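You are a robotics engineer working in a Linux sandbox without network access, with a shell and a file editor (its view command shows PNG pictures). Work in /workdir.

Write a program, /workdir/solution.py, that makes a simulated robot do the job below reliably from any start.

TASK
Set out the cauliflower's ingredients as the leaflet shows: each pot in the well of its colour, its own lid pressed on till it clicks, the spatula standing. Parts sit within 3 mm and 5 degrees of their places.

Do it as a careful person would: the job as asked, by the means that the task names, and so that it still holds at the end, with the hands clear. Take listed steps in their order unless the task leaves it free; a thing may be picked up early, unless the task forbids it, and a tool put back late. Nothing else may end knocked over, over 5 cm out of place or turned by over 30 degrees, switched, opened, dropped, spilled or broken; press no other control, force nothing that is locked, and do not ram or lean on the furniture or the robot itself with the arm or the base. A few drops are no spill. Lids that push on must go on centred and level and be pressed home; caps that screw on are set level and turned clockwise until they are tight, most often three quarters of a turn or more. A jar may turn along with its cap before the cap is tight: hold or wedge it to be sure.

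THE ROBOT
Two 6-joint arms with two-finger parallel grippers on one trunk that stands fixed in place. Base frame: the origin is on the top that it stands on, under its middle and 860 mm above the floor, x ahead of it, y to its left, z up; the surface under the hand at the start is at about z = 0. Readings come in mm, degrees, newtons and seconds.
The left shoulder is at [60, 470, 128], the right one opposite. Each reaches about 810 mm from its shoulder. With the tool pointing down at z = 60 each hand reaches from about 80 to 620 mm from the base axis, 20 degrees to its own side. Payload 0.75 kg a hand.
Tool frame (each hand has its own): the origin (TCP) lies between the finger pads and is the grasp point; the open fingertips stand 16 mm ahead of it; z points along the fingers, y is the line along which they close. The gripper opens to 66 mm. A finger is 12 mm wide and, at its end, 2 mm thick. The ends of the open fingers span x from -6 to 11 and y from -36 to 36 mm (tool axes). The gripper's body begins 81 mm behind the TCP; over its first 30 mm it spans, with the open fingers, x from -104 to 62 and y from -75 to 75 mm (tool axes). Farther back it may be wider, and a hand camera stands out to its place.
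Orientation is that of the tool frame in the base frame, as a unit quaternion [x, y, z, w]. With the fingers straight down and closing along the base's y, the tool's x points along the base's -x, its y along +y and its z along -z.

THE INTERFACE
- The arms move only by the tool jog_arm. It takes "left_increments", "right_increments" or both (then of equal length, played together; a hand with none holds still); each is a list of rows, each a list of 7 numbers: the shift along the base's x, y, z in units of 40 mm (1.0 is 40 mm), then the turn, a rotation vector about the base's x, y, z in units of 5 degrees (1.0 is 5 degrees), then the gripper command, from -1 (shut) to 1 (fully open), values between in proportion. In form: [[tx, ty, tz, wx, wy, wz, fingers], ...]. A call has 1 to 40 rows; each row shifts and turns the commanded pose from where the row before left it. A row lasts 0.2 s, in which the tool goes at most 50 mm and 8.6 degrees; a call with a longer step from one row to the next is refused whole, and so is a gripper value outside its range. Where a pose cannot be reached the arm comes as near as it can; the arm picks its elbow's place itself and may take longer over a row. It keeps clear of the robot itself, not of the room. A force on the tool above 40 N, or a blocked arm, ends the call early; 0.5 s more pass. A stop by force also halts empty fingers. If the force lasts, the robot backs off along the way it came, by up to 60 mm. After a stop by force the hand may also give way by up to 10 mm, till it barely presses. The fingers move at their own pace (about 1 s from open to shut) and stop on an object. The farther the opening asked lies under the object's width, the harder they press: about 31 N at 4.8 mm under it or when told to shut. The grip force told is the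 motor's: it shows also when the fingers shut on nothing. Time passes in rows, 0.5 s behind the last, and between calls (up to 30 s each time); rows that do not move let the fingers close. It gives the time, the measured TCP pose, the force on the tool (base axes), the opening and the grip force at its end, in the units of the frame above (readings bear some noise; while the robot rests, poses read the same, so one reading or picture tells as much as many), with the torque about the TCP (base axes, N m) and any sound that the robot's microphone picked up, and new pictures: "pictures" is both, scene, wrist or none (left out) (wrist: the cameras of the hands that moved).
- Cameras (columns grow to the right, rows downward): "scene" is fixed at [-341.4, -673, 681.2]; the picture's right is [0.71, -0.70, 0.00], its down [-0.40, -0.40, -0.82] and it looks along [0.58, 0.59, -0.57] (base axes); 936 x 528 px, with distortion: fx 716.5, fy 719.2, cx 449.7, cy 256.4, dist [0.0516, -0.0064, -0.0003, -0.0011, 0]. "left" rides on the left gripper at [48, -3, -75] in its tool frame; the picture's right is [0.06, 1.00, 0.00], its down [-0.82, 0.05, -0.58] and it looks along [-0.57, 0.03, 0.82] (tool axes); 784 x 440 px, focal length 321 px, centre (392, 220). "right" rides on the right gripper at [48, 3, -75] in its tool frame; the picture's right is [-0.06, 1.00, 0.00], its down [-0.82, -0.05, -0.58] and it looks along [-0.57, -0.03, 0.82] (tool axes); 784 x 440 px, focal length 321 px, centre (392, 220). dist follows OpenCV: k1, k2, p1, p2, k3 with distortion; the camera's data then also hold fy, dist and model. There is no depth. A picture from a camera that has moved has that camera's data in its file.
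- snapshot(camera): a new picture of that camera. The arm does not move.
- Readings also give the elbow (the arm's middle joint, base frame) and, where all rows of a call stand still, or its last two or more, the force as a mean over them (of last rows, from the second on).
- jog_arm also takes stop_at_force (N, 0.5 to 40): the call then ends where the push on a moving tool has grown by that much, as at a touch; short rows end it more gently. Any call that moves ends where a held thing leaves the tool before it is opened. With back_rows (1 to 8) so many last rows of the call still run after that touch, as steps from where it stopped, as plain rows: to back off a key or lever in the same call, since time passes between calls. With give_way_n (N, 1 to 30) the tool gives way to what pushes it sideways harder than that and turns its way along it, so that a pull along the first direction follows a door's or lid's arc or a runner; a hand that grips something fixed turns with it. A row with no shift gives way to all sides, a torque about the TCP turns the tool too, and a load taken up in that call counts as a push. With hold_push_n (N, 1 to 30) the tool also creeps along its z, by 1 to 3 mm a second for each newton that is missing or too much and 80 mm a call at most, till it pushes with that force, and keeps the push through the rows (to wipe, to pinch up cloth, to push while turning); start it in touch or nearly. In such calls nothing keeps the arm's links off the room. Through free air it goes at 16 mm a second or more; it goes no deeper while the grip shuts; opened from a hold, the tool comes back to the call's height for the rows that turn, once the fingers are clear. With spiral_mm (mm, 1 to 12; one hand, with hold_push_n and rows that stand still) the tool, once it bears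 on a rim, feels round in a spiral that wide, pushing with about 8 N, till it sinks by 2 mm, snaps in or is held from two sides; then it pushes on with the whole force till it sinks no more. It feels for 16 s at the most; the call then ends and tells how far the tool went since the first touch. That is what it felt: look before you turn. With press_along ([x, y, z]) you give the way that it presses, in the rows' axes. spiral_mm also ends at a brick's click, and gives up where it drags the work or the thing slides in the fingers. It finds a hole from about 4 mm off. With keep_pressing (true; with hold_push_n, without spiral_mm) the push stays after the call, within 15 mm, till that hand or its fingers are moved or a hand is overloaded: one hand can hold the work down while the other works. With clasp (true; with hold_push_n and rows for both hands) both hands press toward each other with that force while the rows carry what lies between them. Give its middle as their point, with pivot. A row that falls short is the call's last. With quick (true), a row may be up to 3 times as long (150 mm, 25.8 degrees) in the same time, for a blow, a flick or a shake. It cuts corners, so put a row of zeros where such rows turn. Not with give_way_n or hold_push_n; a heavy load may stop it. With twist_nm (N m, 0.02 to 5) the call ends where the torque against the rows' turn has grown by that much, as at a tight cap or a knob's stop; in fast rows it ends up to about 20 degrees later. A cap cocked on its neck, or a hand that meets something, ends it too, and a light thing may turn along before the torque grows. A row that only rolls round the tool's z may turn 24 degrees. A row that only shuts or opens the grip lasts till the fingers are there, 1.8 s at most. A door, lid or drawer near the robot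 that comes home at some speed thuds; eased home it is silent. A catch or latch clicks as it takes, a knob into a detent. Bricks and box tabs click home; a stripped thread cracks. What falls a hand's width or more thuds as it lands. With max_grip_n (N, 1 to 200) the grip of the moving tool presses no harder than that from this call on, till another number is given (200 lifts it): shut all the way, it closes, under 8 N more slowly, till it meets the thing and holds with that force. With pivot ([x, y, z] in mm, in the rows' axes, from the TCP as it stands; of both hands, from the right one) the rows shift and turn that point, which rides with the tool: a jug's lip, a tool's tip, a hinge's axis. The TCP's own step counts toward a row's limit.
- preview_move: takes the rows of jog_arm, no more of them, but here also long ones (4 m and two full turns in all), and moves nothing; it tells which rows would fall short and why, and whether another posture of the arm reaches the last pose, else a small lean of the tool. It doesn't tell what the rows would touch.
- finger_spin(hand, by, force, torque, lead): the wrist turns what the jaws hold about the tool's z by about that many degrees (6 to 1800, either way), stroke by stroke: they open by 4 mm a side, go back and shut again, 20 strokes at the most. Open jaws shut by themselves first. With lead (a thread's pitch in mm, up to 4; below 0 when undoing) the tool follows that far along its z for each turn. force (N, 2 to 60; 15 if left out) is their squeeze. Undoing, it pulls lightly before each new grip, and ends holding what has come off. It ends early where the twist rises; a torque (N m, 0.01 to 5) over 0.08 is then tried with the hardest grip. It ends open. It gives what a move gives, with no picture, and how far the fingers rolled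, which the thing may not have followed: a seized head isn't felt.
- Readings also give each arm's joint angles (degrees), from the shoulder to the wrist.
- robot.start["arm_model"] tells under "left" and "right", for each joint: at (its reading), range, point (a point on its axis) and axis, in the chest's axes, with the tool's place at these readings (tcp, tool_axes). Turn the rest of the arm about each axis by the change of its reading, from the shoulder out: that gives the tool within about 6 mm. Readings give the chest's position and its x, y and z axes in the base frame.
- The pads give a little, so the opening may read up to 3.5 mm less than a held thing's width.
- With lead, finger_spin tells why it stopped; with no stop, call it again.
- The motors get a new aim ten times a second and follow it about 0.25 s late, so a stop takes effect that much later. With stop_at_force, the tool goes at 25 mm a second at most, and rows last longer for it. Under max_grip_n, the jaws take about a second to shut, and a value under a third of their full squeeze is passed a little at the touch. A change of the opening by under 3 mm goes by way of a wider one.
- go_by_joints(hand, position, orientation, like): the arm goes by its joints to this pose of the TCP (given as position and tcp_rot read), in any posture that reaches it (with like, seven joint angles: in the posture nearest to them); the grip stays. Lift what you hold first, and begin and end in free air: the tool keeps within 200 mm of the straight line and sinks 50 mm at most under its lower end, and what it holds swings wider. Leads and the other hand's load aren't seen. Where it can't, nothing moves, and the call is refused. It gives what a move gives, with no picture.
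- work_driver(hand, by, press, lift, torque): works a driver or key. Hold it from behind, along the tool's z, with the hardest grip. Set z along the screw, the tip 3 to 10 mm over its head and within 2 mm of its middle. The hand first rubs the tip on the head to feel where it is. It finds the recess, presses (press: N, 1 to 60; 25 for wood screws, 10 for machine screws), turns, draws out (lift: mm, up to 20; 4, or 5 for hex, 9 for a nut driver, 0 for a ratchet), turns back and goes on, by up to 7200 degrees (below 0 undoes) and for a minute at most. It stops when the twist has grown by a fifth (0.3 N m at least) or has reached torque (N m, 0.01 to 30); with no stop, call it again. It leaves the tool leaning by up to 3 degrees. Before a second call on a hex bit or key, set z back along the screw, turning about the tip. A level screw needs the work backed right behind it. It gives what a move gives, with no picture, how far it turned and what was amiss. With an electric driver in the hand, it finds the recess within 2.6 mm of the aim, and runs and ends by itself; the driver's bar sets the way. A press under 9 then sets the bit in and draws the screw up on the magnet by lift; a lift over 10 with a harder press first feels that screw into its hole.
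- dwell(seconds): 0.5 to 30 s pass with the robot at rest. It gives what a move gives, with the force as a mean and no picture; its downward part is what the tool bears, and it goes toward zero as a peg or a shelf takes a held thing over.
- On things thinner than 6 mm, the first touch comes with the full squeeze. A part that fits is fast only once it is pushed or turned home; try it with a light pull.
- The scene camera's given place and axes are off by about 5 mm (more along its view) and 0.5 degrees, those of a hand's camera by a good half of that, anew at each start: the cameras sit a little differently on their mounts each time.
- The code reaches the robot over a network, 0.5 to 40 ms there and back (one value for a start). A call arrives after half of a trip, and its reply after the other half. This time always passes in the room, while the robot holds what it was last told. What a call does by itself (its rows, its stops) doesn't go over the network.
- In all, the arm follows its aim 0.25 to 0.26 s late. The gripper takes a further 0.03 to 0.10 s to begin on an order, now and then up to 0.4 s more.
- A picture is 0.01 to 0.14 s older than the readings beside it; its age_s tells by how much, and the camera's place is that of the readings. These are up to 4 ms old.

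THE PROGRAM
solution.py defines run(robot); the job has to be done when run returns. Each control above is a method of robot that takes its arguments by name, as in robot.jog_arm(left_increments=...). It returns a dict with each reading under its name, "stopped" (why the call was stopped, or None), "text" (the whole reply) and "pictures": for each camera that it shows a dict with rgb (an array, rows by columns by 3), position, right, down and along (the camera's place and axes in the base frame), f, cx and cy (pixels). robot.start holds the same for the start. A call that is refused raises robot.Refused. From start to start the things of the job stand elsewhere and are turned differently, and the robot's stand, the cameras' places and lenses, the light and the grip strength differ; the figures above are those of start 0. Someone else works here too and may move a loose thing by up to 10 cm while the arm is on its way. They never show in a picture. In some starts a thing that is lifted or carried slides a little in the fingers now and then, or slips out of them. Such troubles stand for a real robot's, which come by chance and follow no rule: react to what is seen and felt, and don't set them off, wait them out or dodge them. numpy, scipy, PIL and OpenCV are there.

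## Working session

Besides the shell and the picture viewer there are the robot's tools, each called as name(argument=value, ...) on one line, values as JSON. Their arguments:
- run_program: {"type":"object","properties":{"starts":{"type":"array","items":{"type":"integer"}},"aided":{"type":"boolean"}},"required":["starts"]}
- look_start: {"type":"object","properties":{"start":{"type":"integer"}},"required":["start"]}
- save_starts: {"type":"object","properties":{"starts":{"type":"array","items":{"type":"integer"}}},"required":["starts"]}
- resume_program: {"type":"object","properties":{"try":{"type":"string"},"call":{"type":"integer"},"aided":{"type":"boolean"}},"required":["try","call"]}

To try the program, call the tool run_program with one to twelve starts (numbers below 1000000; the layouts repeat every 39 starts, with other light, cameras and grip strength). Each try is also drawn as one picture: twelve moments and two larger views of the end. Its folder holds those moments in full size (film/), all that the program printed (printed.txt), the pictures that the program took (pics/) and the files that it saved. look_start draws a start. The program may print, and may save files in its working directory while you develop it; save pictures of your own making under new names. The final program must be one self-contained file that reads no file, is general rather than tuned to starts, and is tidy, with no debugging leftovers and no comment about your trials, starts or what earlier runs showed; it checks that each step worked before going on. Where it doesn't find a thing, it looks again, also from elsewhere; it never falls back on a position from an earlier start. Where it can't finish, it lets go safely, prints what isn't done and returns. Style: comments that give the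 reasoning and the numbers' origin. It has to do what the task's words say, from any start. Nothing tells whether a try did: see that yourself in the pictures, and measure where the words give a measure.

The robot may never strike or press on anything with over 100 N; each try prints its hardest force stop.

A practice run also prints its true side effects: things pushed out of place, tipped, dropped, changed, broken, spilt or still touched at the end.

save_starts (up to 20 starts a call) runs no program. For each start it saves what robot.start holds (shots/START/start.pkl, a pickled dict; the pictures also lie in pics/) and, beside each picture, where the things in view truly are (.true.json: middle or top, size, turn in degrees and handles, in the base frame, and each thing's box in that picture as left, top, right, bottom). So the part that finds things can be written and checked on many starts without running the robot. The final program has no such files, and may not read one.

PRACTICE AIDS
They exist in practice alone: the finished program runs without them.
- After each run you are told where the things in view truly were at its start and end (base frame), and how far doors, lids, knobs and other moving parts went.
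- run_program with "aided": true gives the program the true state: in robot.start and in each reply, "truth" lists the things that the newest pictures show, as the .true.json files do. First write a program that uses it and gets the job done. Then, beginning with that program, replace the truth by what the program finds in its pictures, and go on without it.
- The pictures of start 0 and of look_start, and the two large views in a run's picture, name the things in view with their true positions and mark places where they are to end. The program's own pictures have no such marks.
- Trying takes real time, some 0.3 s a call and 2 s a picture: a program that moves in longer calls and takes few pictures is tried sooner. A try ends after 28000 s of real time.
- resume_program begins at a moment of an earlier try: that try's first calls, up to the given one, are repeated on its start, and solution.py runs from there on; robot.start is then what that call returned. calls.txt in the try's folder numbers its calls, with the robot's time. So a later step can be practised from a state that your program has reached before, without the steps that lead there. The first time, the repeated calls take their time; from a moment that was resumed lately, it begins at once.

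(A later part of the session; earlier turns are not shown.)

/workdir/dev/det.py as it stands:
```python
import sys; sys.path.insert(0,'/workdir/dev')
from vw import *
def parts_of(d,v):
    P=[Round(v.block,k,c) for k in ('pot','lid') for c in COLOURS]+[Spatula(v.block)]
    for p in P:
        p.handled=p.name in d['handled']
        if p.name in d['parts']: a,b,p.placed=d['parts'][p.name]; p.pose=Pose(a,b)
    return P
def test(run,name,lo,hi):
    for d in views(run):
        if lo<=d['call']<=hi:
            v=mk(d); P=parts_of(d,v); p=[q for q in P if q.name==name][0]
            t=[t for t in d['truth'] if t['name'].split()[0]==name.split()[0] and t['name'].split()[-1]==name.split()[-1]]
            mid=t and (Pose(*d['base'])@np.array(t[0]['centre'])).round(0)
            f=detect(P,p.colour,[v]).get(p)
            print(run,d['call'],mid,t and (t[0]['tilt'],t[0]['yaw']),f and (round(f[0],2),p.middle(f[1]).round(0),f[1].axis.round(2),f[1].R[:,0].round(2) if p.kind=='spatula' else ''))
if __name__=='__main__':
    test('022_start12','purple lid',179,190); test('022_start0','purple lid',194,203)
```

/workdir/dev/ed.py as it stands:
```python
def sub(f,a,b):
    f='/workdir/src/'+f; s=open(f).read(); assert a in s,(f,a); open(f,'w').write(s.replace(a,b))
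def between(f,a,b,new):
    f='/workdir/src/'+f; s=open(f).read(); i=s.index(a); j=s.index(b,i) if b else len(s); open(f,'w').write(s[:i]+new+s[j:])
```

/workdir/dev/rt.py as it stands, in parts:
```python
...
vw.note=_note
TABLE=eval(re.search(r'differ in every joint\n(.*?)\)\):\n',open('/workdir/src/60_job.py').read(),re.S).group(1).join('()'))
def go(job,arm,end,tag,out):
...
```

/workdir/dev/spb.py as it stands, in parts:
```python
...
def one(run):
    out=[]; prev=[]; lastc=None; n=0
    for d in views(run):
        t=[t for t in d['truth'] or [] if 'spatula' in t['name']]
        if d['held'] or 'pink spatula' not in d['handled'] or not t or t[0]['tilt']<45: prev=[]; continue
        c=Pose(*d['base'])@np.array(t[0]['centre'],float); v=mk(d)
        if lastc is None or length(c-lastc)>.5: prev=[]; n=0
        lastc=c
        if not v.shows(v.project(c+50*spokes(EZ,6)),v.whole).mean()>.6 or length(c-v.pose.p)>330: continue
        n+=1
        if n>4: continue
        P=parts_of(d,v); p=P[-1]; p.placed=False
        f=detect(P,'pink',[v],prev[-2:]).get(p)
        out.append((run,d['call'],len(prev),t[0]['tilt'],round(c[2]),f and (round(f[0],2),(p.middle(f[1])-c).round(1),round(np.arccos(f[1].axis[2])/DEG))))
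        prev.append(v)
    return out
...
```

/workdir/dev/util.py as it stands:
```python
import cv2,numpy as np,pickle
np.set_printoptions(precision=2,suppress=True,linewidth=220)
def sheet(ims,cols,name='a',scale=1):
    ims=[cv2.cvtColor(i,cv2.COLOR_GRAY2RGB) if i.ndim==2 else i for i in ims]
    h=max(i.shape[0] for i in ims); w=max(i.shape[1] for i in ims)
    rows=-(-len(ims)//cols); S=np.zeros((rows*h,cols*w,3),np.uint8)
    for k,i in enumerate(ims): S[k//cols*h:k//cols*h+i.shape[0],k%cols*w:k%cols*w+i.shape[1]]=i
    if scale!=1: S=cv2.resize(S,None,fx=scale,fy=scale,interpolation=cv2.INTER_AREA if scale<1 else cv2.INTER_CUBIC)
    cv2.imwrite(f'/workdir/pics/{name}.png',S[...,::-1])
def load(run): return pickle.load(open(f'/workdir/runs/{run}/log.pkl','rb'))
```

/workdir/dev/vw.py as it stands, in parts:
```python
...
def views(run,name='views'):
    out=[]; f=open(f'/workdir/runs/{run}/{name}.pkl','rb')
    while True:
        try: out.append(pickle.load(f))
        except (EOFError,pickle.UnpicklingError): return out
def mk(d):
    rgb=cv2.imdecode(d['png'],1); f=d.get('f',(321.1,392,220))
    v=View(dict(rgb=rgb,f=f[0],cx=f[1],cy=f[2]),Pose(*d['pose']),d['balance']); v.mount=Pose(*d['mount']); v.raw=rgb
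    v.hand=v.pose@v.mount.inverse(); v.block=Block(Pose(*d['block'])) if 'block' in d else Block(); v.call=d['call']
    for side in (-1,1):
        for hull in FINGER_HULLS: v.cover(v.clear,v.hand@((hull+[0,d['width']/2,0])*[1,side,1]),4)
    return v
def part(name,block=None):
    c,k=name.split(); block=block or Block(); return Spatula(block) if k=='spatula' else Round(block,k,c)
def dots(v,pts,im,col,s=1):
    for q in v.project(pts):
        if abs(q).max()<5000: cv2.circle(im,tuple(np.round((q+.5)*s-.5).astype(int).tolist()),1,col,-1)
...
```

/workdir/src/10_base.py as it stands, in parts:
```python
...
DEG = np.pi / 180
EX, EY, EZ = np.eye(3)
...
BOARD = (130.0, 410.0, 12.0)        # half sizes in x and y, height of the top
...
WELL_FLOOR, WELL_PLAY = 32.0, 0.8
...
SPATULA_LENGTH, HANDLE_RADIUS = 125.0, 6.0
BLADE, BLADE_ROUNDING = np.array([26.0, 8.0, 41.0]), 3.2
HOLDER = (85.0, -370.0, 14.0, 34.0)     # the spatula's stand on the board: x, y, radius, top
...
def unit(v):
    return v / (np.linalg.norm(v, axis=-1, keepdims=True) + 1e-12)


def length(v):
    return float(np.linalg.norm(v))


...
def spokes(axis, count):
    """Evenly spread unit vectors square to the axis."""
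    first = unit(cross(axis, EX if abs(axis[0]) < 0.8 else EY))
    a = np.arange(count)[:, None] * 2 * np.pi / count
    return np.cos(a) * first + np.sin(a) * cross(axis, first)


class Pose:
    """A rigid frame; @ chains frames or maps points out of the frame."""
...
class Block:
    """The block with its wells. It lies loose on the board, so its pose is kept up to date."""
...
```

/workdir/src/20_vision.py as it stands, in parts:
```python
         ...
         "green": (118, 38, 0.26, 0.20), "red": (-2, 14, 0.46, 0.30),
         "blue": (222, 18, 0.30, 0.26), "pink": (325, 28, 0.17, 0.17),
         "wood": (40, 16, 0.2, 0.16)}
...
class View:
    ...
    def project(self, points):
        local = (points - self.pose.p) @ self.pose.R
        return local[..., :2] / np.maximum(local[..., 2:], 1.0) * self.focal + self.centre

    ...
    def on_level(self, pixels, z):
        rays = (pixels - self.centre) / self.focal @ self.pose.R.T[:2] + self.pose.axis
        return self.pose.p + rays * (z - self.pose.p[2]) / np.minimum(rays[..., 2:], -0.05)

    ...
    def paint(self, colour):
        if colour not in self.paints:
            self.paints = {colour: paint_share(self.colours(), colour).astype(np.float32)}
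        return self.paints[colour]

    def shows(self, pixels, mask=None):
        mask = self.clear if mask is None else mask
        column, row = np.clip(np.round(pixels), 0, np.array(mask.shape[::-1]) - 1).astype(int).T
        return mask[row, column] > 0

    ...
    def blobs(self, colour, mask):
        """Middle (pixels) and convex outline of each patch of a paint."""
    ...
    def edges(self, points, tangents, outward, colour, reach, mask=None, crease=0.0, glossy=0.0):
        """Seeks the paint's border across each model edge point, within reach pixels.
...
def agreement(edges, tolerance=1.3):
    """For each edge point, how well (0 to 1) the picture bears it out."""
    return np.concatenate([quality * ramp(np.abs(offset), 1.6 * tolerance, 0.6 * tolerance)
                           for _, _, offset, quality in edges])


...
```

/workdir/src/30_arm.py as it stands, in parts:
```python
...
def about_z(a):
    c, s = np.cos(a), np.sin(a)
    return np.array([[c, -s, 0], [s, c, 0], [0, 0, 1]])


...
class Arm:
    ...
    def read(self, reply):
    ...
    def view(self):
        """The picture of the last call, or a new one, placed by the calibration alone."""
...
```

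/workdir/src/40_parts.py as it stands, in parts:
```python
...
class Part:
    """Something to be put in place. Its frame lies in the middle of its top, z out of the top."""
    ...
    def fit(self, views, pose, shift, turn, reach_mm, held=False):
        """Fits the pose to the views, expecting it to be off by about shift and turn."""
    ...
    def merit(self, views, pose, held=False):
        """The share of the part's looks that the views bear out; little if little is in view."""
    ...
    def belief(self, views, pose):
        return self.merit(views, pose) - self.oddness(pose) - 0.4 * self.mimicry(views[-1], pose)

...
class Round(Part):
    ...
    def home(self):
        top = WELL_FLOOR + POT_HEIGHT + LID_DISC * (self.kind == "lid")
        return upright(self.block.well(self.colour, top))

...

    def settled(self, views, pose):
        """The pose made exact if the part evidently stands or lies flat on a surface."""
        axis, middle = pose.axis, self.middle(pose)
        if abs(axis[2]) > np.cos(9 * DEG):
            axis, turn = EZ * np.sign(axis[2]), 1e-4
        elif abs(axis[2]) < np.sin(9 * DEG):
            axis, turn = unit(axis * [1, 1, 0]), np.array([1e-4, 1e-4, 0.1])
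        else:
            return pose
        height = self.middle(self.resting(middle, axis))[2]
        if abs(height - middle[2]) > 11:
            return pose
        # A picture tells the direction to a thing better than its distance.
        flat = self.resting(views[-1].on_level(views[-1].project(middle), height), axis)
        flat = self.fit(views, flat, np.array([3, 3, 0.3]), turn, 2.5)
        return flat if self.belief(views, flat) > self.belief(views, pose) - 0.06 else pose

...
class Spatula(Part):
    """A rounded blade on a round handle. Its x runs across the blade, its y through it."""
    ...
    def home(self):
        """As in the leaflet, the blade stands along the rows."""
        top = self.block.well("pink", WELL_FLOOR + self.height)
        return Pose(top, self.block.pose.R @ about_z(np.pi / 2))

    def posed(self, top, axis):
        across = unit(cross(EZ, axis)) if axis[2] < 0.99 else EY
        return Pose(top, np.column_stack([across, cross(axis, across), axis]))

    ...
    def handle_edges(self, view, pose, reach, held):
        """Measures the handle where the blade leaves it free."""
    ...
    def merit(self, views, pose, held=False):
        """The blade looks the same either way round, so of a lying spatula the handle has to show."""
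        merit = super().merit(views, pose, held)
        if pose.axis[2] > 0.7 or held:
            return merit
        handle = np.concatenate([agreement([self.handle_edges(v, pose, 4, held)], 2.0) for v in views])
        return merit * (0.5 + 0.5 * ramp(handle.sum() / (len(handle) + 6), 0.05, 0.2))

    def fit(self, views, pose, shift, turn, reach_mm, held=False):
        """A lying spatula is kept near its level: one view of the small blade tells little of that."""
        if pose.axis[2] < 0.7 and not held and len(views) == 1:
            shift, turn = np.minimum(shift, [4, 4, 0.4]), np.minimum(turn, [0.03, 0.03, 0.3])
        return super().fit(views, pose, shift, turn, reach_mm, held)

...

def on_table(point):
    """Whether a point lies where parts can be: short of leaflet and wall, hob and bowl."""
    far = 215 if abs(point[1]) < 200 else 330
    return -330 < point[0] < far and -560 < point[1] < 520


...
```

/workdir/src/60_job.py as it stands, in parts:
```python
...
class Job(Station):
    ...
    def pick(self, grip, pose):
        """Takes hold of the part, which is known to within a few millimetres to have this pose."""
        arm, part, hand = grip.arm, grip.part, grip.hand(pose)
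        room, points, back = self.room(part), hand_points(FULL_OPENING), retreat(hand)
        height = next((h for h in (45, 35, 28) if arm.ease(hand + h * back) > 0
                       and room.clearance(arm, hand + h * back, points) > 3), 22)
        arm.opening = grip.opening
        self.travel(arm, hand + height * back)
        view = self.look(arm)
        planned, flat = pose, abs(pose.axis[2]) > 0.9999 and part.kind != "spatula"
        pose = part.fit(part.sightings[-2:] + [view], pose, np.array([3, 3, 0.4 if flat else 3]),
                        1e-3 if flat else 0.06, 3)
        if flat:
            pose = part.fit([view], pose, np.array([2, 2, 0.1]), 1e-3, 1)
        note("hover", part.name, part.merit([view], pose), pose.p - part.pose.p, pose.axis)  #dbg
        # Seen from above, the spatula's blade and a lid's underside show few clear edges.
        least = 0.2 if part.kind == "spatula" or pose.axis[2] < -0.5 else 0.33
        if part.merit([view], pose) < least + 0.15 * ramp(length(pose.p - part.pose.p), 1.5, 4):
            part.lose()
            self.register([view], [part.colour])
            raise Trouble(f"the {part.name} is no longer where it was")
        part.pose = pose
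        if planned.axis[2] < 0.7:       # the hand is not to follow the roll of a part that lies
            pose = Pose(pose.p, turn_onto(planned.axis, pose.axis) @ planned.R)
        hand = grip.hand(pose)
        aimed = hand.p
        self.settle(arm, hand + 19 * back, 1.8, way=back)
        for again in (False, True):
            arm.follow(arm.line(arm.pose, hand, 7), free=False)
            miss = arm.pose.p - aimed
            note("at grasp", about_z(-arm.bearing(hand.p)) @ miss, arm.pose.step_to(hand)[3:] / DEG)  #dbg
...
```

View /workdir/pics/a.png

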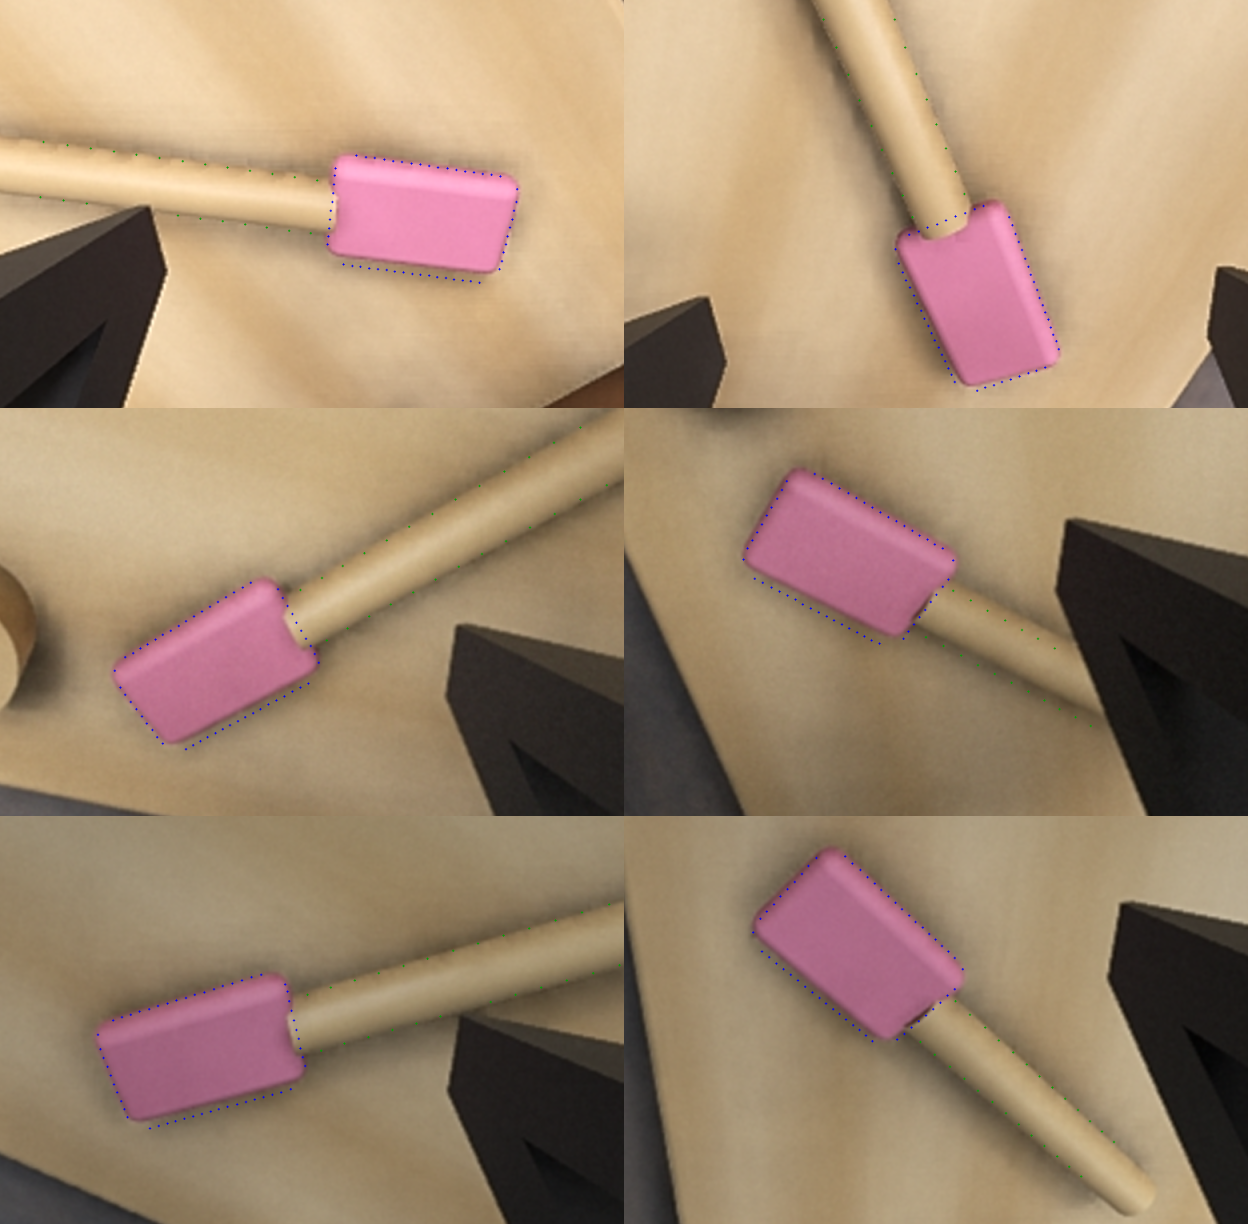

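```bash
cd /workdir
python3 - <<'E'
import sys; sys.path.insert(0,'dev')
from ed import *
sub('20_vision.py','"pink": (325, 28, 0.17, 0.17)','"pink": (325, 28, 0.17, 0.12)')
between('40_parts.py','''    def settled(self, views, pose):
        return self.fit(views, pose, 2, 0.05, 2)
''','''

def on_table(point):''','''@@''') if False else None
s=open('src/40_parts.py').read()
a=s.index('''    def settled(self, views, pose):
        return self.fit(views, pose, 2, 0.05, 2)
'''); b=s.index('''

def on_table(point):''')
s=s[:a]+'''    def lying(self, view, pixel, way):
        """How it can lie on a flat surface with its blade at a pixel, pointing a level way.

        The blade is thinner than the handle, so it tips to either side till its edge touches.
        Or it stands on that edge, which lifts that end of the handle.
        """
        ground = self.block.ground(view.on_level(pixel, 20) - 40 * way)
        on_edge = (BLADE[0] / 2 - HANDLE_RADIUS) / (self.height - BLADE[2])
        for roll, slope in ((11 * DEG, 0), (-11 * DEG, 0), (90 * DEG, on_edge)):
            axis, z = unit(way + slope * EZ), ground + HANDLE_RADIUS + slope * (self.height - BLADE[2] / 2)
            pose = self.posed(view.on_level(pixel, z) + BLADE[2] / 2 * axis, axis)
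            yield Pose(pose.p, pose.R @ about_z(roll))

    def settled(self, views, pose):
        """The pose made exact if the spatula evidently lies on a flat surface."""
        pose = self.fit(views, pose, 2, 0.05, 2)
        if abs(pose.axis[2]) > 0.25:
            return pose
        pixel = views[-1].project(pose @ (-BLADE[2] / 2 * EZ))
        flats = [self.fit(views, flat, np.array([3, 3, 0.05]), np.array([1e-4, 1e-4, 0.1]), 2.5)
                 for flat in self.lying(views[-1], pixel, unit(pose.axis * [1, 1, 0]))]
        return max([pose] + flats, key=lambda p: self.belief(views, p) - 0.08 * (p is pose))

    def guesses(self, view, pixel):
        """Standing in the holder or in the block, turned any way; or lying."""
        for floor in (BOARD[2], WELL_FLOOR):
            top = view.on_level(pixel, floor + self.height - BLADE[2] / 2) + BLADE[2] / 2 * EZ
            for turn in np.arange(4) * np.pi / 4:
                yield Pose(top, about_z(turn))
        for way in list(spokes(EZ, 12)) * self.handled:
            yield from self.lying(view, pixel, way)
'''+s[b:]
open('src/40_parts.py','w').write(s)
E
time python3 dev/spb.py | cut -c1-170 | awk '{print}' | tail -45
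```

```text
024_start11 310 0 90 18 (np.float64(0.66), array([-4. , -9.6, -0. ]), 90)
024_start11 311 1 90 18 (np.float64(0.68), array([-4. , -9.7, -0. ]), 90)
024_start11 312 2 90 18 (np.float64(0.63), array([-3.6, -9.6,  0. ]), 90)
024_start11 313 3 90 18 (np.float64(0.75), array([-3. , -9.2, -2.2]), 90)
024_start21 295 0 90 6 None
024_start21 296 1 90 6 None
024_start23 308 0 95 19 None
024_start23 310 1 95 19 (np.float64(0.52), array([10.3,  3.1, -3.5]), 94)
024_start23 311 2 95 19 None
024_start23 312 3 95 19 (np.float64(0.44), array([8.5, 3.1, 3.5]), 87)
026_start73 312 0 90 18 (np.float64(0.55), array([-6.5, -6.5, -0. ]), 90)
026_start73 314 1 90 18 (np.float64(0.54), array([-8.3, -4.5, -0. ]), 90)
026_start73 315 2 90 18 (np.float64(0.63), array([-9.5, -5.2, -0. ]), 90)
026_start73 316 3 90 18 (np.float64(0.69), array([-8.7, -4.7, -2.5]), 88)
026_start73 326 0 90 18 (np.float64(0.45), array([-9.4, -4.5, -0. ]), 90)
026_start73 327 1 90 18 (np.float64(0.43), array([ 50.5, -63.7,  -2.4]), 88)
026_start73 331 2 90 18 (np.float64(0.61), array([-8.8, -3. , -3.4]), 88)
026_start73 332 3 90 18 (np.float64(0.45), array([-9.1, -3.8, -0. ]), 90)
026_start74 357 0 90 18 (np.float64(0.51), array([ 8. ,  4. , -6.3]), 85)
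026_start74 369 0 90 18 (np.float64(0.47), array([ 7.7,  5. , -6.8]), 84)
026_start74 370 1 90 18 (np.float64(0.52), array([ 8.7,  5.6, -5.7]), 90)
026_start74 400 0 90 18 None
026_start74 401 1 90 18 (np.float64(0.54), array([ 9. ,  5.1, -4.2]), 91)
026_start74 415 0 90 18 (np.float64(0.54), array([ 7.5,  4.6, -5.1]), 86)
026_start74 416 1 90 18 (np.float64(0.53), array([ 8.9,  5.4, -8.5]), 87)
026_start74 447 0 90 18 None
026_start74 448 1 90 18 (np.float64(0.44), array([-18.1, -40.7,  55.9]), 2)
026_start75 269 0 104 19 (np.float64(0.58), array([-13.9,   5. ,  -1. ]), 90)
026_start75 329 0 90 18 None
026_start77 311 1 97 12 None
026_start77 313 3 97 12 None
026_start79 328 0 97 33 (np.float64(0.52), array([-0.4, -2.4, -9.8]), 85)
026_start79 330 1 97 33 (np.float64(0.58), array([-0.9, -4.7, -9.2]), 92)
026_start81 357 0 90 18 None
026_start81 374 1 90 18 None
026_start81 395 2 90 18 None
026_start81 427 3 90 18 None
026_start82 356 0 101 16 None
026_start82 401 0 90 18 None
026_start83 305 0 90 54 None
026_start83 307 1 90 54 None
026_start83 346 0 90 18 None
026_start83 408 0 90 18 None
one view 47 found 35 merit 0.54 flat: z err [-6.35  0.   -0.  ] xy [4.19 9.8 ] tilt [85. 90. 90.]
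more 126 found 115 merit 0.62 flat: z err [-3.42  0.    1.02] xy [4.23 9.96] tilt [87. 90. 91.]
real	4m4.082s
user	7m58.621s
sys	0m1.401s
```

```bash
cd /workdir && cat > /tmp/z.py <<'E'
import sys,os; sys.path.insert(0,'/workdir/dev')
from det import *
np.set_printoptions(precision=2,suppress=True,linewidth=200)
ims=[]
for run,call in (('026_start74',400),('026_start74',416),('026_start75',329),('026_start74',447),('026_start81',374),('026_start83',408)):
    d=[d for d in views(run) if d['call']==call][0]; v=mk(d); p=Spatula(v.block); p.handled=True
    t=[t for t in d['truth'] if 'spatula' in t['name']][0]; c=Pose(*d['base'])@np.array(t['centre'],float)
    best=[]
    for pixel,h in v.blobs('pink',v.clear):
        if length(v.on_level(pixel,18)-c)<60:
            for pose in p.lying(v,pixel,unit((v.on_level(pixel,18)-c)*[1,1,0])):
                for _ in range(2): pose=Part.fit(p,[v],pose,np.array([5,5,.05]),np.array([1e-3,1e-3,.2]),5)
                best.append((round(Part.merit(p,[v],pose),2),round(p.merit([v],pose),2),round(p.belief([v],pose),2),pose))
    print(run,call,[b[:3] for b in best])
    if not best: continue
    pose=max(best,key=lambda b:b[0])[3]
    c=v.project(pose@(-45*EZ)).astype(int); s=3; W=130;H=85
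    x0=np.clip(c[0]-W,0,784-2*W); y0=np.clip(c[1]-H,0,440-2*H)
    im=cv2.resize(v.raw,None,fx=s,fy=s,interpolation=cv2.INTER_CUBIC)
    e=Part.edges(p,v,pose,3); a=agreement([e],1.0); print('   blade',len(a),a.mean().round(2),e[2].mean().round(2),e[3].mean().round(2))
    dots(v,e[0][a>.5],im,(0,0,255),s); dots(v,e[0][a<=.5],im,(255,0,0),s)
    e=p.handle_edges(v,pose,3,False); a=agreement([e],1.0); print('   handle',len(a),a.mean().round(2),e[2].mean().round(2),e[3].mean().round(2)); dots(v,e[0],im,(0,160,0),s)
    ims.append(cv2.resize(im[y0*s:(y0+2*H)*s,x0*s:(x0+2*W)*s],None,fx=.8,fy=.8,interpolation=cv2.INTER_AREA))
sheet(ims[:6],2,'a',1)
E
python3 /tmp/z.py
```

```text
026_start74 400 [(np.float64(0.38), np.float64(0.38), np.float64(0.38)), (np.float64(0.39), np.float64(0.39), np.float64(0.39)), (np.float64(0.17), np.float64(0.13), np.float64(0.13))]
   blade 54 0.51 -1.43 0.69
   handle 24 0.21 -1.14 0.45
026_start74 416 [(np.float64(0.42), np.float64(0.42), np.float64(0.42)), (np.float64(0.29), np.float64(0.29), np.float64(0.29)), (np.float64(0.26), np.float64(0.26), np.float64(0.26))]
   blade 54 0.57 -1.02 1.0
   handle 26 0.19 -0.52 0.46
026_start75 329 [(np.float64(0.4), np.float64(0.4), np.float64(0.4)), (np.float64(0.47), np.float64(0.47), np.float64(0.47)), (np.float64(0.35), np.float64(0.35), np.float64(0.35))]
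   blade 54 0.55 -1.19 0.97
   handle 26 0.37 -0.59 0.46
026_start74 447 [(np.float64(0.08), np.float64(0.05), np.float64(0.05)), (np.float64(0.08), np.float64(0.05), np.float64(0.05)), (np.float64(0.05), np.float64(0.03), np.float64(0.03))]
   blade 27 0.21 -1.85 0.3
   handle 26 0.06 0.16 0.19
026_start81 374 [(np.float64(0.27), np.float64(0.27), np.float64(0.27)), (np.float64(0.39), np.float64(0.39), np.float64(0.39)), (np.float64(0.24), np.float64(0.24), np.float64(0.24))]
   blade 54 0.86 -0.2 0.98
   handle 26 0.23 -0.98 0.45
026_start83 408 [(np.float64(0.41), np.float64(0.41), np.float64(0.41)), (np.float64(0.44), np.float64(0.44), np.float64(0.44)), (np.float64(0.35), np.float64(0.35), np.float64(0.35))]
   blade 54 0.54 -0.98 1.0
   handle 26 0.32 -0.76 0.44
```

View /workdir/pics/a.png

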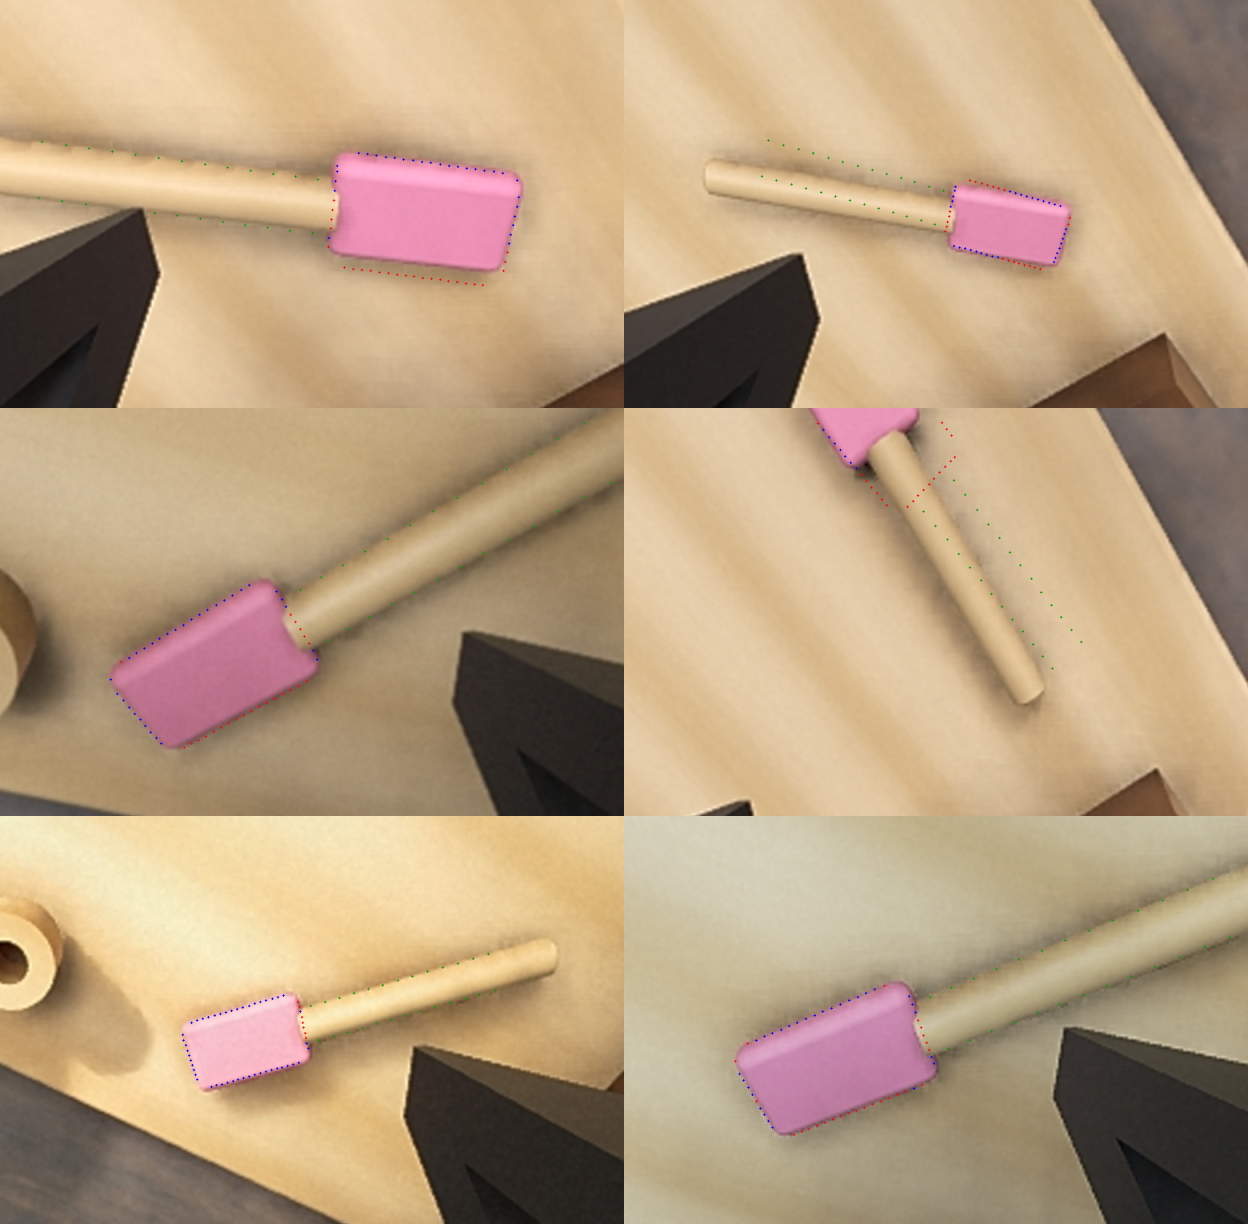

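```bash
cd /workdir && cat > /tmp/bv.py <<'E'
import sys,os; sys.path.insert(0,'/workdir/dev')
import vw
from vw import *
np.set_printoptions(precision=2,suppress=True,linewidth=200)
data=[]
for run in ('026_start73','026_start74','026_start75','026_start76','026_start78','026_start82','026_start83','021_start20','021_start38','021_start45'):
    n={0:0,1:0}
    for d in views(run):
        if d['held'] or 'pink spatula' not in d['parts']: continue
        pose=Pose(*d['parts']['pink spatula'][:2]); k=int(pose.axis[2]>.7)
        t=[t for t in d['truth'] or [] if 'spatula' in t['name']]
        if not t or (not k and t[0]['tilt']!=90) or n[k]>=3: continue
        v=mk(d); p=Spatula(v.block); p.handled=True
        if length(pose.p-v.pose.p)>230 or v.shows(v.project(pose@p.shape[:8])).mean()<1: continue
        if not k:
            starts=list(p.lying(v,v.project(pose@(-20.5*EZ)),unit(pose.axis*[1,1,0])))[:2]
        else: starts=[Pose(pose.p*[1,1,0]+EZ*(137 if pose.p[1]<-300 else 157 if length((pose.p-p.home.p)[:2])<8 else 137),pose.R)]
        if max(Part.merit(p,[v],Part.fit(p,[v],s,4,.1,4)) for s in starts)<.4: continue
        data.append((v,k,starts)); n[k]+=1
print(len(data),sum(k for _,k,_ in data))
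signs=np.array([(x,y,z) for x in (-1,1) for y in (-1,1) for z in (-1,1)])
def score(a):
    w,t,l,c,r=a; p=Spatula(Block()); p.handled=True; B=np.array([w,t,l])
    vw.BLADE_ROUNDING=r
    p.core=np.vstack([signs*(B/2-r-c*(1-e)) for e in np.eye(3)])-l/2*EZ
    out={0:[],1:[]}
    for v,k,starts in data:
        best=[]
        for s in starts:
            pose=Part.fit(p,[v],s,np.array([4,4,.05]),np.array([1e-3,1e-3,.1]) if not k else .05,3)
            e=Part.edges(p,v,pose,3); best.append((agreement([e],1.0).mean(),np.median(e[2])))
        out[k].append(max(best))
    return a,np.mean(out[0],0),np.mean(out[1],0)
from multiprocessing import Pool
with Pool(2) as pool:
    for r in pool.imap(score,[(26,8,41,0,3.2),(26,8,41,3.2,0),(26,8,41,2.4,0),(26,8,41,1.8,0),(25,8,41,0,3.2),(25,8,40,0,3.2),(26,8,40,2.4,0),(26,7,41,2.4,0),(26,6,41,2,0),(26,7,41,0,3.2),(26,8,42,3.2,0),(26,8,41,1.5,1.5),(26,8,41,0,3.9)]): print(*r)
E
time python3 /tmp/bv.py
```

```text
43 25
(26, 8, 41, 0, 3.2) [ 0.68 -0.45] [ 0.84 -0.1 ]
(26, 8, 41, 3.2, 0) [ 0.75 -0.17] [ 0.81 -0.18]
(26, 8, 41, 2.4, 0) [ 0.67 -0.48] [ 0.78 -0.29]
(26, 8, 41, 1.8, 0) [ 0.56 -0.81] [ 0.73 -0.39]
(25, 8, 41, 0, 3.2) [ 0.82 -0.16] [0.86 0.01]
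(25, 8, 40, 0, 3.2) [ 0.83 -0.07] [ 0.87 -0.01]
(26, 8, 40, 2.4, 0) [ 0.7  -0.38] [ 0.78 -0.3 ]
(26, 7, 41, 2.4, 0) [ 0.75 -0.28] [ 0.87 -0.06]
(26, 6, 41, 2, 0) [ 0.74 -0.25] [0.8  0.21]
(26, 7, 41, 0, 3.2) [ 0.76 -0.36] [0.86 0.01]
(26, 8, 42, 3.2, 0) [ 0.71 -0.3 ] [ 0.81 -0.17]
(26, 8, 41, 1.5, 1.5) [ 0.71 -0.44] [ 0.79 -0.26]
(26, 8, 41, 0, 3.9) [ 0.76 -0.33] [ 0.87 -0.04]
real	0m11.837s
user	0m15.770s
sys	0m0.463s
```

```bash
cd /workdir && sed -i 's/pool.imap(score,\[.*\]): print/pool.imap(score,L): print/; s/^from multiprocessing import Pool/from multiprocessing import Pool\nL=[(w,t,l,c,r) for w in (24,24.5,25,25.5,26) for t in (7,7.5,8) for l in (40,41) for c,r in ((0,3.2),(0,2.6),(2.4,0),(3,0),(1.5,1.5),(3.5,0))]/' /tmp/bv.py && python3 /tmp/bv.py | tail -n +2 | tr -d '[]' | awk '{print $(NF-3)+$(NF-1), $0}' | sort -rn | head -14
```

```text
1.72 (25, 7.5, 40, 0, 3.2) 0.84 0.07 0.88 0.06
1.71 (24.5, 7.5, 40, 0, 2.6) 0.84 0.03 0.87 0.08
1.7 (25, 8, 40, 0, 3.2)  0.83 -0.07  0.87 -0.01
1.7 (25, 7.5, 41, 0, 3.2)  0.82 -0.08 0.88 0.07
1.7 (25, 7, 40, 0, 2.6)  0.84 -0.04 0.86 0.09
1.69 (25.5, 7.5, 40, 0, 3.2)  0.81 -0.22 0.88 0.03
1.69 (25.5, 7, 40, 0, 3.2)  0.82 -0.08 0.87 0.08
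1.69 (25, 7.5, 40, 0, 2.6)  0.82 -0.2  0.87 0.04
1.69 (24.5, 8, 40, 0, 3.2) 0.83 0.07 0.86 0.06
1.69 (24.5, 8, 40, 0, 2.6)  0.84 -0.04  0.85 -0.  
1.68 (25.5, 7.5, 41, 1.5, 1.5)  0.81 -0.16  0.87 -0.05
1.68 (25.5, 7.5, 41, 0, 3.2)  0.8 -0.3 0.88 0.04
1.68 (25.5, 7, 41, 2.4, 0)  0.79 -0.11 0.89 0.03
1.68 (25.5, 7, 41, 0, 3.2)  0.81 -0.17 0.87 0.09
```

```bash
cd /workdir && python3 - <<'E'
import sys; sys.path.insert(0,'dev')
from ed import *
sub('10_base.py','np.array([26.0, 8.0, 41.0]), 3.2','np.array([25.0, 8.0, 40.0]), 3.2')
sub('60_job.py','''        planned, flat = pose, abs(pose.axis[2]) > 0.9999 and part.kind != "spatula"
        pose = part.fit(part.sightings[-2:] + [view], pose, np.array([3, 3, 0.4 if flat else 3]),
                        1e-3 if flat else 0.06, 3)
        if flat:
            pose = part.fit([view], pose, np.array([2, 2, 0.1]), 1e-3, 1)
''','''        planned, flat = pose, abs(pose.axis[2]) > 0.9999 and part.kind != "spatula"
        views, fallen = part.sightings[-2:] + [view], pose.axis[2] < 0.7
        pose = part.fit(views, part.pose if fallen else pose, np.array([3, 3, 0.4 if flat else 3]),
                        1e-3 if flat else 0.06, 3)
        if flat:
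            pose = part.fit([view], pose, np.array([2, 2, 0.1]), 1e-3, 1)
        elif fallen and part.kind == "spatula":
            pose = part.settled(views, pose)
''')
sub('60_job.py','''        if planned.axis[2] < 0.7:       # the hand is not to follow the roll of a part that lies''','''        if fallen:      # the hand is not to follow its roll''')
E
grep -n "BLADE" src/*.py | cut -c1-150; time python3 dev/spb.py | cut -c1-170 | awk '{print}' | tail -45
```

```text
src/10_base.py:37:BLADE, BLADE_ROUNDING = np.array([25.0, 8.0, 40.0]), 3.2
src/40_parts.py:280:        super().__init__(block, "spatula", "pink", BLADE[0] / 2, SPATULA_LENGTH)
src/40_parts.py:281:        self.entry, self.patch = BLOCK[2] - WELL_FLOOR, (14, BLADE[2] / 2)
src/40_parts.py:283:        self.core = signs * (BLADE / 2 - BLADE_ROUNDING) - BLADE[2] / 2 * EZ
src/40_parts.py:284:        self.shape = np.vstack([signs * BLADE / 2 - BLADE[2] / 2 * EZ] + [
src/40_parts.py:285:            HANDLE_RADIUS * spokes(EZ, 8) - z * EZ for z in np.linspace(BLADE[2], self.height, 4)])
src/40_parts.py:325:            sets += [(a + (k + 0.5) / count * (b - a) + BLADE_ROUNDING * out, unit(b - a), out)
src/40_parts.py:334:                for depth in np.arange(BLADE[2] + 4, self.height - self.entry * (not held), 5)
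src/40_parts.py:375:        on_edge = (BLADE[0] / 2 - HANDLE_RADIUS) / (self.height - BLADE[2])
src/40_parts.py:377:            axis, z = unit(way + slope * EZ), ground + HANDLE_RADIUS + slope * (self.height - BLADE[2] / 2)
src/40_parts.py:378:            pose = self.posed(view.on_level(pixel, z) + BLADE[2] / 2 * axis, axis)
src/40_parts.py:386:        pixel = views[-1].project(pose @ (-BLADE[2] / 2 * EZ))
src/40_parts.py:394:            top = view.on_level(pixel, floor + self.height - BLADE[2] / 2) + BLADE[2] / 2 * EZ
src/50_plan.py:149:            pad, depth, self.width = (3, 0, 6), 12, BLADE[1]
024_start11 310 0 90 18 (np.float64(0.69), array([-4.1, -9.6, -0. ]), 90)
024_start11 311 1 90 18 (np.float64(0.71), array([-4.1, -9.7,  0. ]), 90)
024_start11 312 2 90 18 (np.float64(0.69), array([-3.9, -9.7,  0. ]), 90)
024_start11 313 3 90 18 (np.float64(0.62), array([-3.6, -9.5, -0. ]), 90)
024_start21 295 0 90 6 None
024_start21 296 1 90 6 None
024_start23 308 0 95 19 None
024_start23 310 1 95 19 (np.float64(0.43), array([ 8.8,  3.8, -1.7]), 95)
024_start23 311 2 95 19 None
024_start28 297 0 90 18 (np.float64(0.4), array([-1.1, -9. , 58.1]), 17)
026_start73 312 0 90 18 (np.float64(0.56), array([-6.9, -6. ,  0. ]), 90)
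026_start73 314 1 90 18 (np.float64(0.51), array([-9.6, -5.3,  0. ]), 90)
026_start73 315 2 90 18 (np.float64(0.58), array([-9.6, -5.2,  0. ]), 90)
026_start73 316 3 90 18 (np.float64(0.7), array([-9. , -4.5, -2.1]), 88)
026_start73 326 0 90 18 (np.float64(0.61), array([-10.2,  -4. ,  -0. ]), 90)
026_start73 327 1 90 18 (np.float64(0.58), array([-10.2,  -4. ,  -0. ]), 90)
026_start73 331 2 90 18 (np.float64(0.69), array([-9.7, -3.4, -1.3]), 89)
026_start73 332 3 90 18 (np.float64(0.67), array([-9.8, -3.4, -0. ]), 90)
026_start74 331 2 90 18 None
026_start74 344 1 90 18 None
026_start74 359 2 90 18 None
026_start74 403 2 90 18 None
026_start74 447 0 90 18 None
026_start75 269 0 104 19 (np.float64(0.6), array([-13.9,   5. ,  -1. ]), 90)
026_start75 331 2 90 18 None
026_start75 343 2 90 18 None
026_start75 364 0 90 18 None
026_start77 310 0 97 12 None
026_start77 311 1 97 12 None
026_start77 313 3 97 12 None
026_start79 328 0 97 33 (np.float64(0.58), array([ -0.2,  -3.1, -10.2]), 86)
026_start79 330 1 97 33 (np.float64(0.59), array([-0.9, -5.4, -9.2]), 91)
026_start81 357 0 90 18 None
026_start81 427 3 90 18 None
026_start82 356 0 101 16 None
026_start82 401 0 90 18 None
026_start83 285 3 90 18 None
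026_start83 296 1 90 18 None
026_start83 305 0 90 54 None
026_start83 307 1 90 54 None
026_start83 346 0 90 18 None
one view 47 found 35 merit 0.62 flat: z err [-0. -0.  0.] xy [3.91 9.73] tilt [90. 90. 90.]
more 126 found 112 merit 0.65 flat: z err [-0.93 -0.    1.64] xy [ 4.13 10.4 ] tilt [89. 90. 90.]
real	4m8.595s
user	7m54.257s
sys	0m1.552s
```

```bash
cd /workdir && grep -n "def spokes" -A8 src/10_base.py && python3 - <<'E'
import sys; sys.path.insert(0,'dev')
from ed import *
sub('40_parts.py','''        for way in list(spokes(EZ, 12)) * self.handled:
            yield from self.lying(view, pixel, way)
''','''        pink = view.on_level(np.argwhere(view.paint(self.colour) * view.clear > 0.5)[:, ::-1], 20)
        blade = pink[np.linalg.norm(pink - view.on_level(pixel, 20), axis=1) < BLADE[2], :2]
        if self.handled and len(blade):
            turn = cv2.minAreaRect(blade.astype(np.float32))[2] * DEG
            for k in range(8):
                yield from self.lying(view, pixel, about_z(turn + k * np.pi / 4) @ EX)
''')
sub('40_parts.py','''"""Standing in the holder or in the block, turned any way; or lying."""''','''"""Standing in the holder or in the block, turned any way; or lying as the blade's sides run."""''')
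E
time python3 dev/spb.py | cut -c1-170 | grep -v -E "start(11|73) " | tail -45
```

```text
89:def spokes(axis, count):
90-    """Evenly spread unit vectors square to the axis."""
91-    first = unit(cross(axis, EX if abs(axis[0]) < 0.8 else EY))
92-    a = np.arange(count)[:, None] * 2 * np.pi / count
93-    return np.cos(a) * first + np.sin(a) * cross(axis, first)
94-
95-
96-class Pose:
97-    """A rigid frame; @ chains frames or maps points out of the frame."""
024_start23 312 3 95 19 (np.float64(0.71), array([ 9.8,  2.5, -1.6]), 95)
026_start74 447 0 90 18 None
026_start75 269 0 104 19 (np.float64(0.6), array([-13.9,   5. ,  -1. ]), 90)
026_start79 328 0 97 33 (np.float64(0.58), array([ -0.2,  -3.1, -10.2]), 86)
026_start79 330 1 97 33 (np.float64(0.59), array([-1. , -5.3, -9. ]), 93)
026_start81 357 0 90 18 None
026_start81 427 3 90 18 None
026_start82 356 0 101 16 None
026_start82 401 0 90 18 None
026_start83 285 3 90 18 None
026_start83 346 0 90 18 None
one view 47 found 41 merit 0.63 flat: z err [-0.  0.  0.] xy [3.68 9.47] tilt [90. 90. 90.]
more 126 found 124 merit 0.65 flat: z err [0.  0.  1.6] xy [ 4.17 10.45] tilt [89. 90. 90.]
real	2m59.970s
user	5m42.424s
sys	0m1.370s
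```

```bash
cd /workdir && md5sum solution.py dev/final_025.py && diff -r /tmp/src_025 src
```

```text
59e4f50cc206abc13413b1d11f37ff4d  solution.py
59e4f50cc206abc13413b1d11f37ff4d  dev/final_025.py
diff -r /tmp/src_025/10_base.py src/10_base.py
37c37
< BLADE, BLADE_ROUNDING = np.array([26.0, 8.0, 41.0]), 3.2
---
> BLADE, BLADE_ROUNDING = np.array([25.0, 8.0, 40.0]), 3.2
diff -r /tmp/src_025/20_vision.py src/20_vision.py
8c8
<          "blue": (222, 18, 0.30, 0.26), "pink": (325, 28, 0.17, 0.17),
---
>          "blue": (222, 18, 0.30, 0.26), "pink": (325, 28, 0.17, 0.12),
diff -r /tmp/src_025/40_parts.py src/40_parts.py
367a368,380
>     def lying(self, view, pixel, way):
>         """How it can lie on a flat surface with its blade at a pixel, pointing a level way.
> 
>         The blade is thinner than the handle, so it tips to either side till its edge touches.
>         Or it stands on that edge, which lifts that end of the handle.
>         """
>         ground = self.block.ground(view.on_level(pixel, 20) - 40 * way)
>         on_edge = (BLADE[0] / 2 - HANDLE_RADIUS) / (self.height - BLADE[2])
>         for roll, slope in ((11 * DEG, 0), (-11 * DEG, 0), (90 * DEG, on_edge)):
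>             axis, z = unit(way + slope * EZ), ground + HANDLE_RADIUS + slope * (self.height - BLADE[2] / 2)
>             pose = self.posed(view.on_level(pixel, z) + BLADE[2] / 2 * axis, axis)
>             yield Pose(pose.p, pose.R @ about_z(roll))
> 
369c382,389
<         return self.fit(views, pose, 2, 0.05, 2)
---
>         """The pose made exact if the spatula evidently lies on a flat surface."""
>         pose = self.fit(views, pose, 2, 0.05, 2)
>         if abs(pose.axis[2]) > 0.25:
>             return pose
>         pixel = views[-1].project(pose @ (-BLADE[2] / 2 * EZ))
>         flats = [self.fit(views, flat, np.array([3, 3, 0.05]), np.array([1e-4, 1e-4, 0.1]), 2.5)
>                  for flat in self.lying(views[-1], pixel, unit(pose.axis * [1, 1, 0]))]
>         return max([pose] + flats, key=lambda p: self.belief(views, p) - 0.08 * (p is pose))
372c392
<         """Standing in the holder or in the block, turned any way; or lying, flat or on edge."""
---
>         """Standing in the holder or in the block, turned any way; or lying as the blade's sides run."""
377,381c397,402
<         for axis in list(spokes(EZ, 12)) * self.handled:
<             ground = self.block.ground(view.on_level(pixel, 20) - 40 * axis)
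<             flat = self.posed(view.on_level(pixel, ground + HANDLE_RADIUS) + BLADE[2] / 2 * axis, axis)
<             yield flat
<             yield Pose(flat.p, flat.R @ about_z(np.pi / 2))
---
>         pink = view.on_level(np.argwhere(view.paint(self.colour) * view.clear > 0.5)[:, ::-1], 20)
>         blade = pink[np.linalg.norm(pink - view.on_level(pixel, 20), axis=1) < BLADE[2], :2]
>         if self.handled and len(blade):
>             turn = cv2.minAreaRect(blade.astype(np.float32))[2] * DEG
>             for k in range(8):
>                 yield from self.lying(view, pixel, about_z(turn + k * np.pi / 4) @ EX)
diff -r /tmp/src_025/60_job.py src/60_job.py
316c316,317
<         pose = part.fit(part.sightings[-2:] + [view], pose, np.array([3, 3, 0.4 if flat else 3]),
---
>         views, fallen = part.sightings[-2:] + [view], pose.axis[2] < 0.7
>         pose = part.fit(views, part.pose if fallen else pose, np.array([3, 3, 0.4 if flat else 3]),
319a321,322
>         elif fallen and part.kind == "spatula":
>             pose = part.settled(views, pose)
328c331
<         if planned.axis[2] < 0.7:       # the hand is not to follow the roll of a part that lies
---
>         if fallen:      # the hand is not to follow its roll
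```

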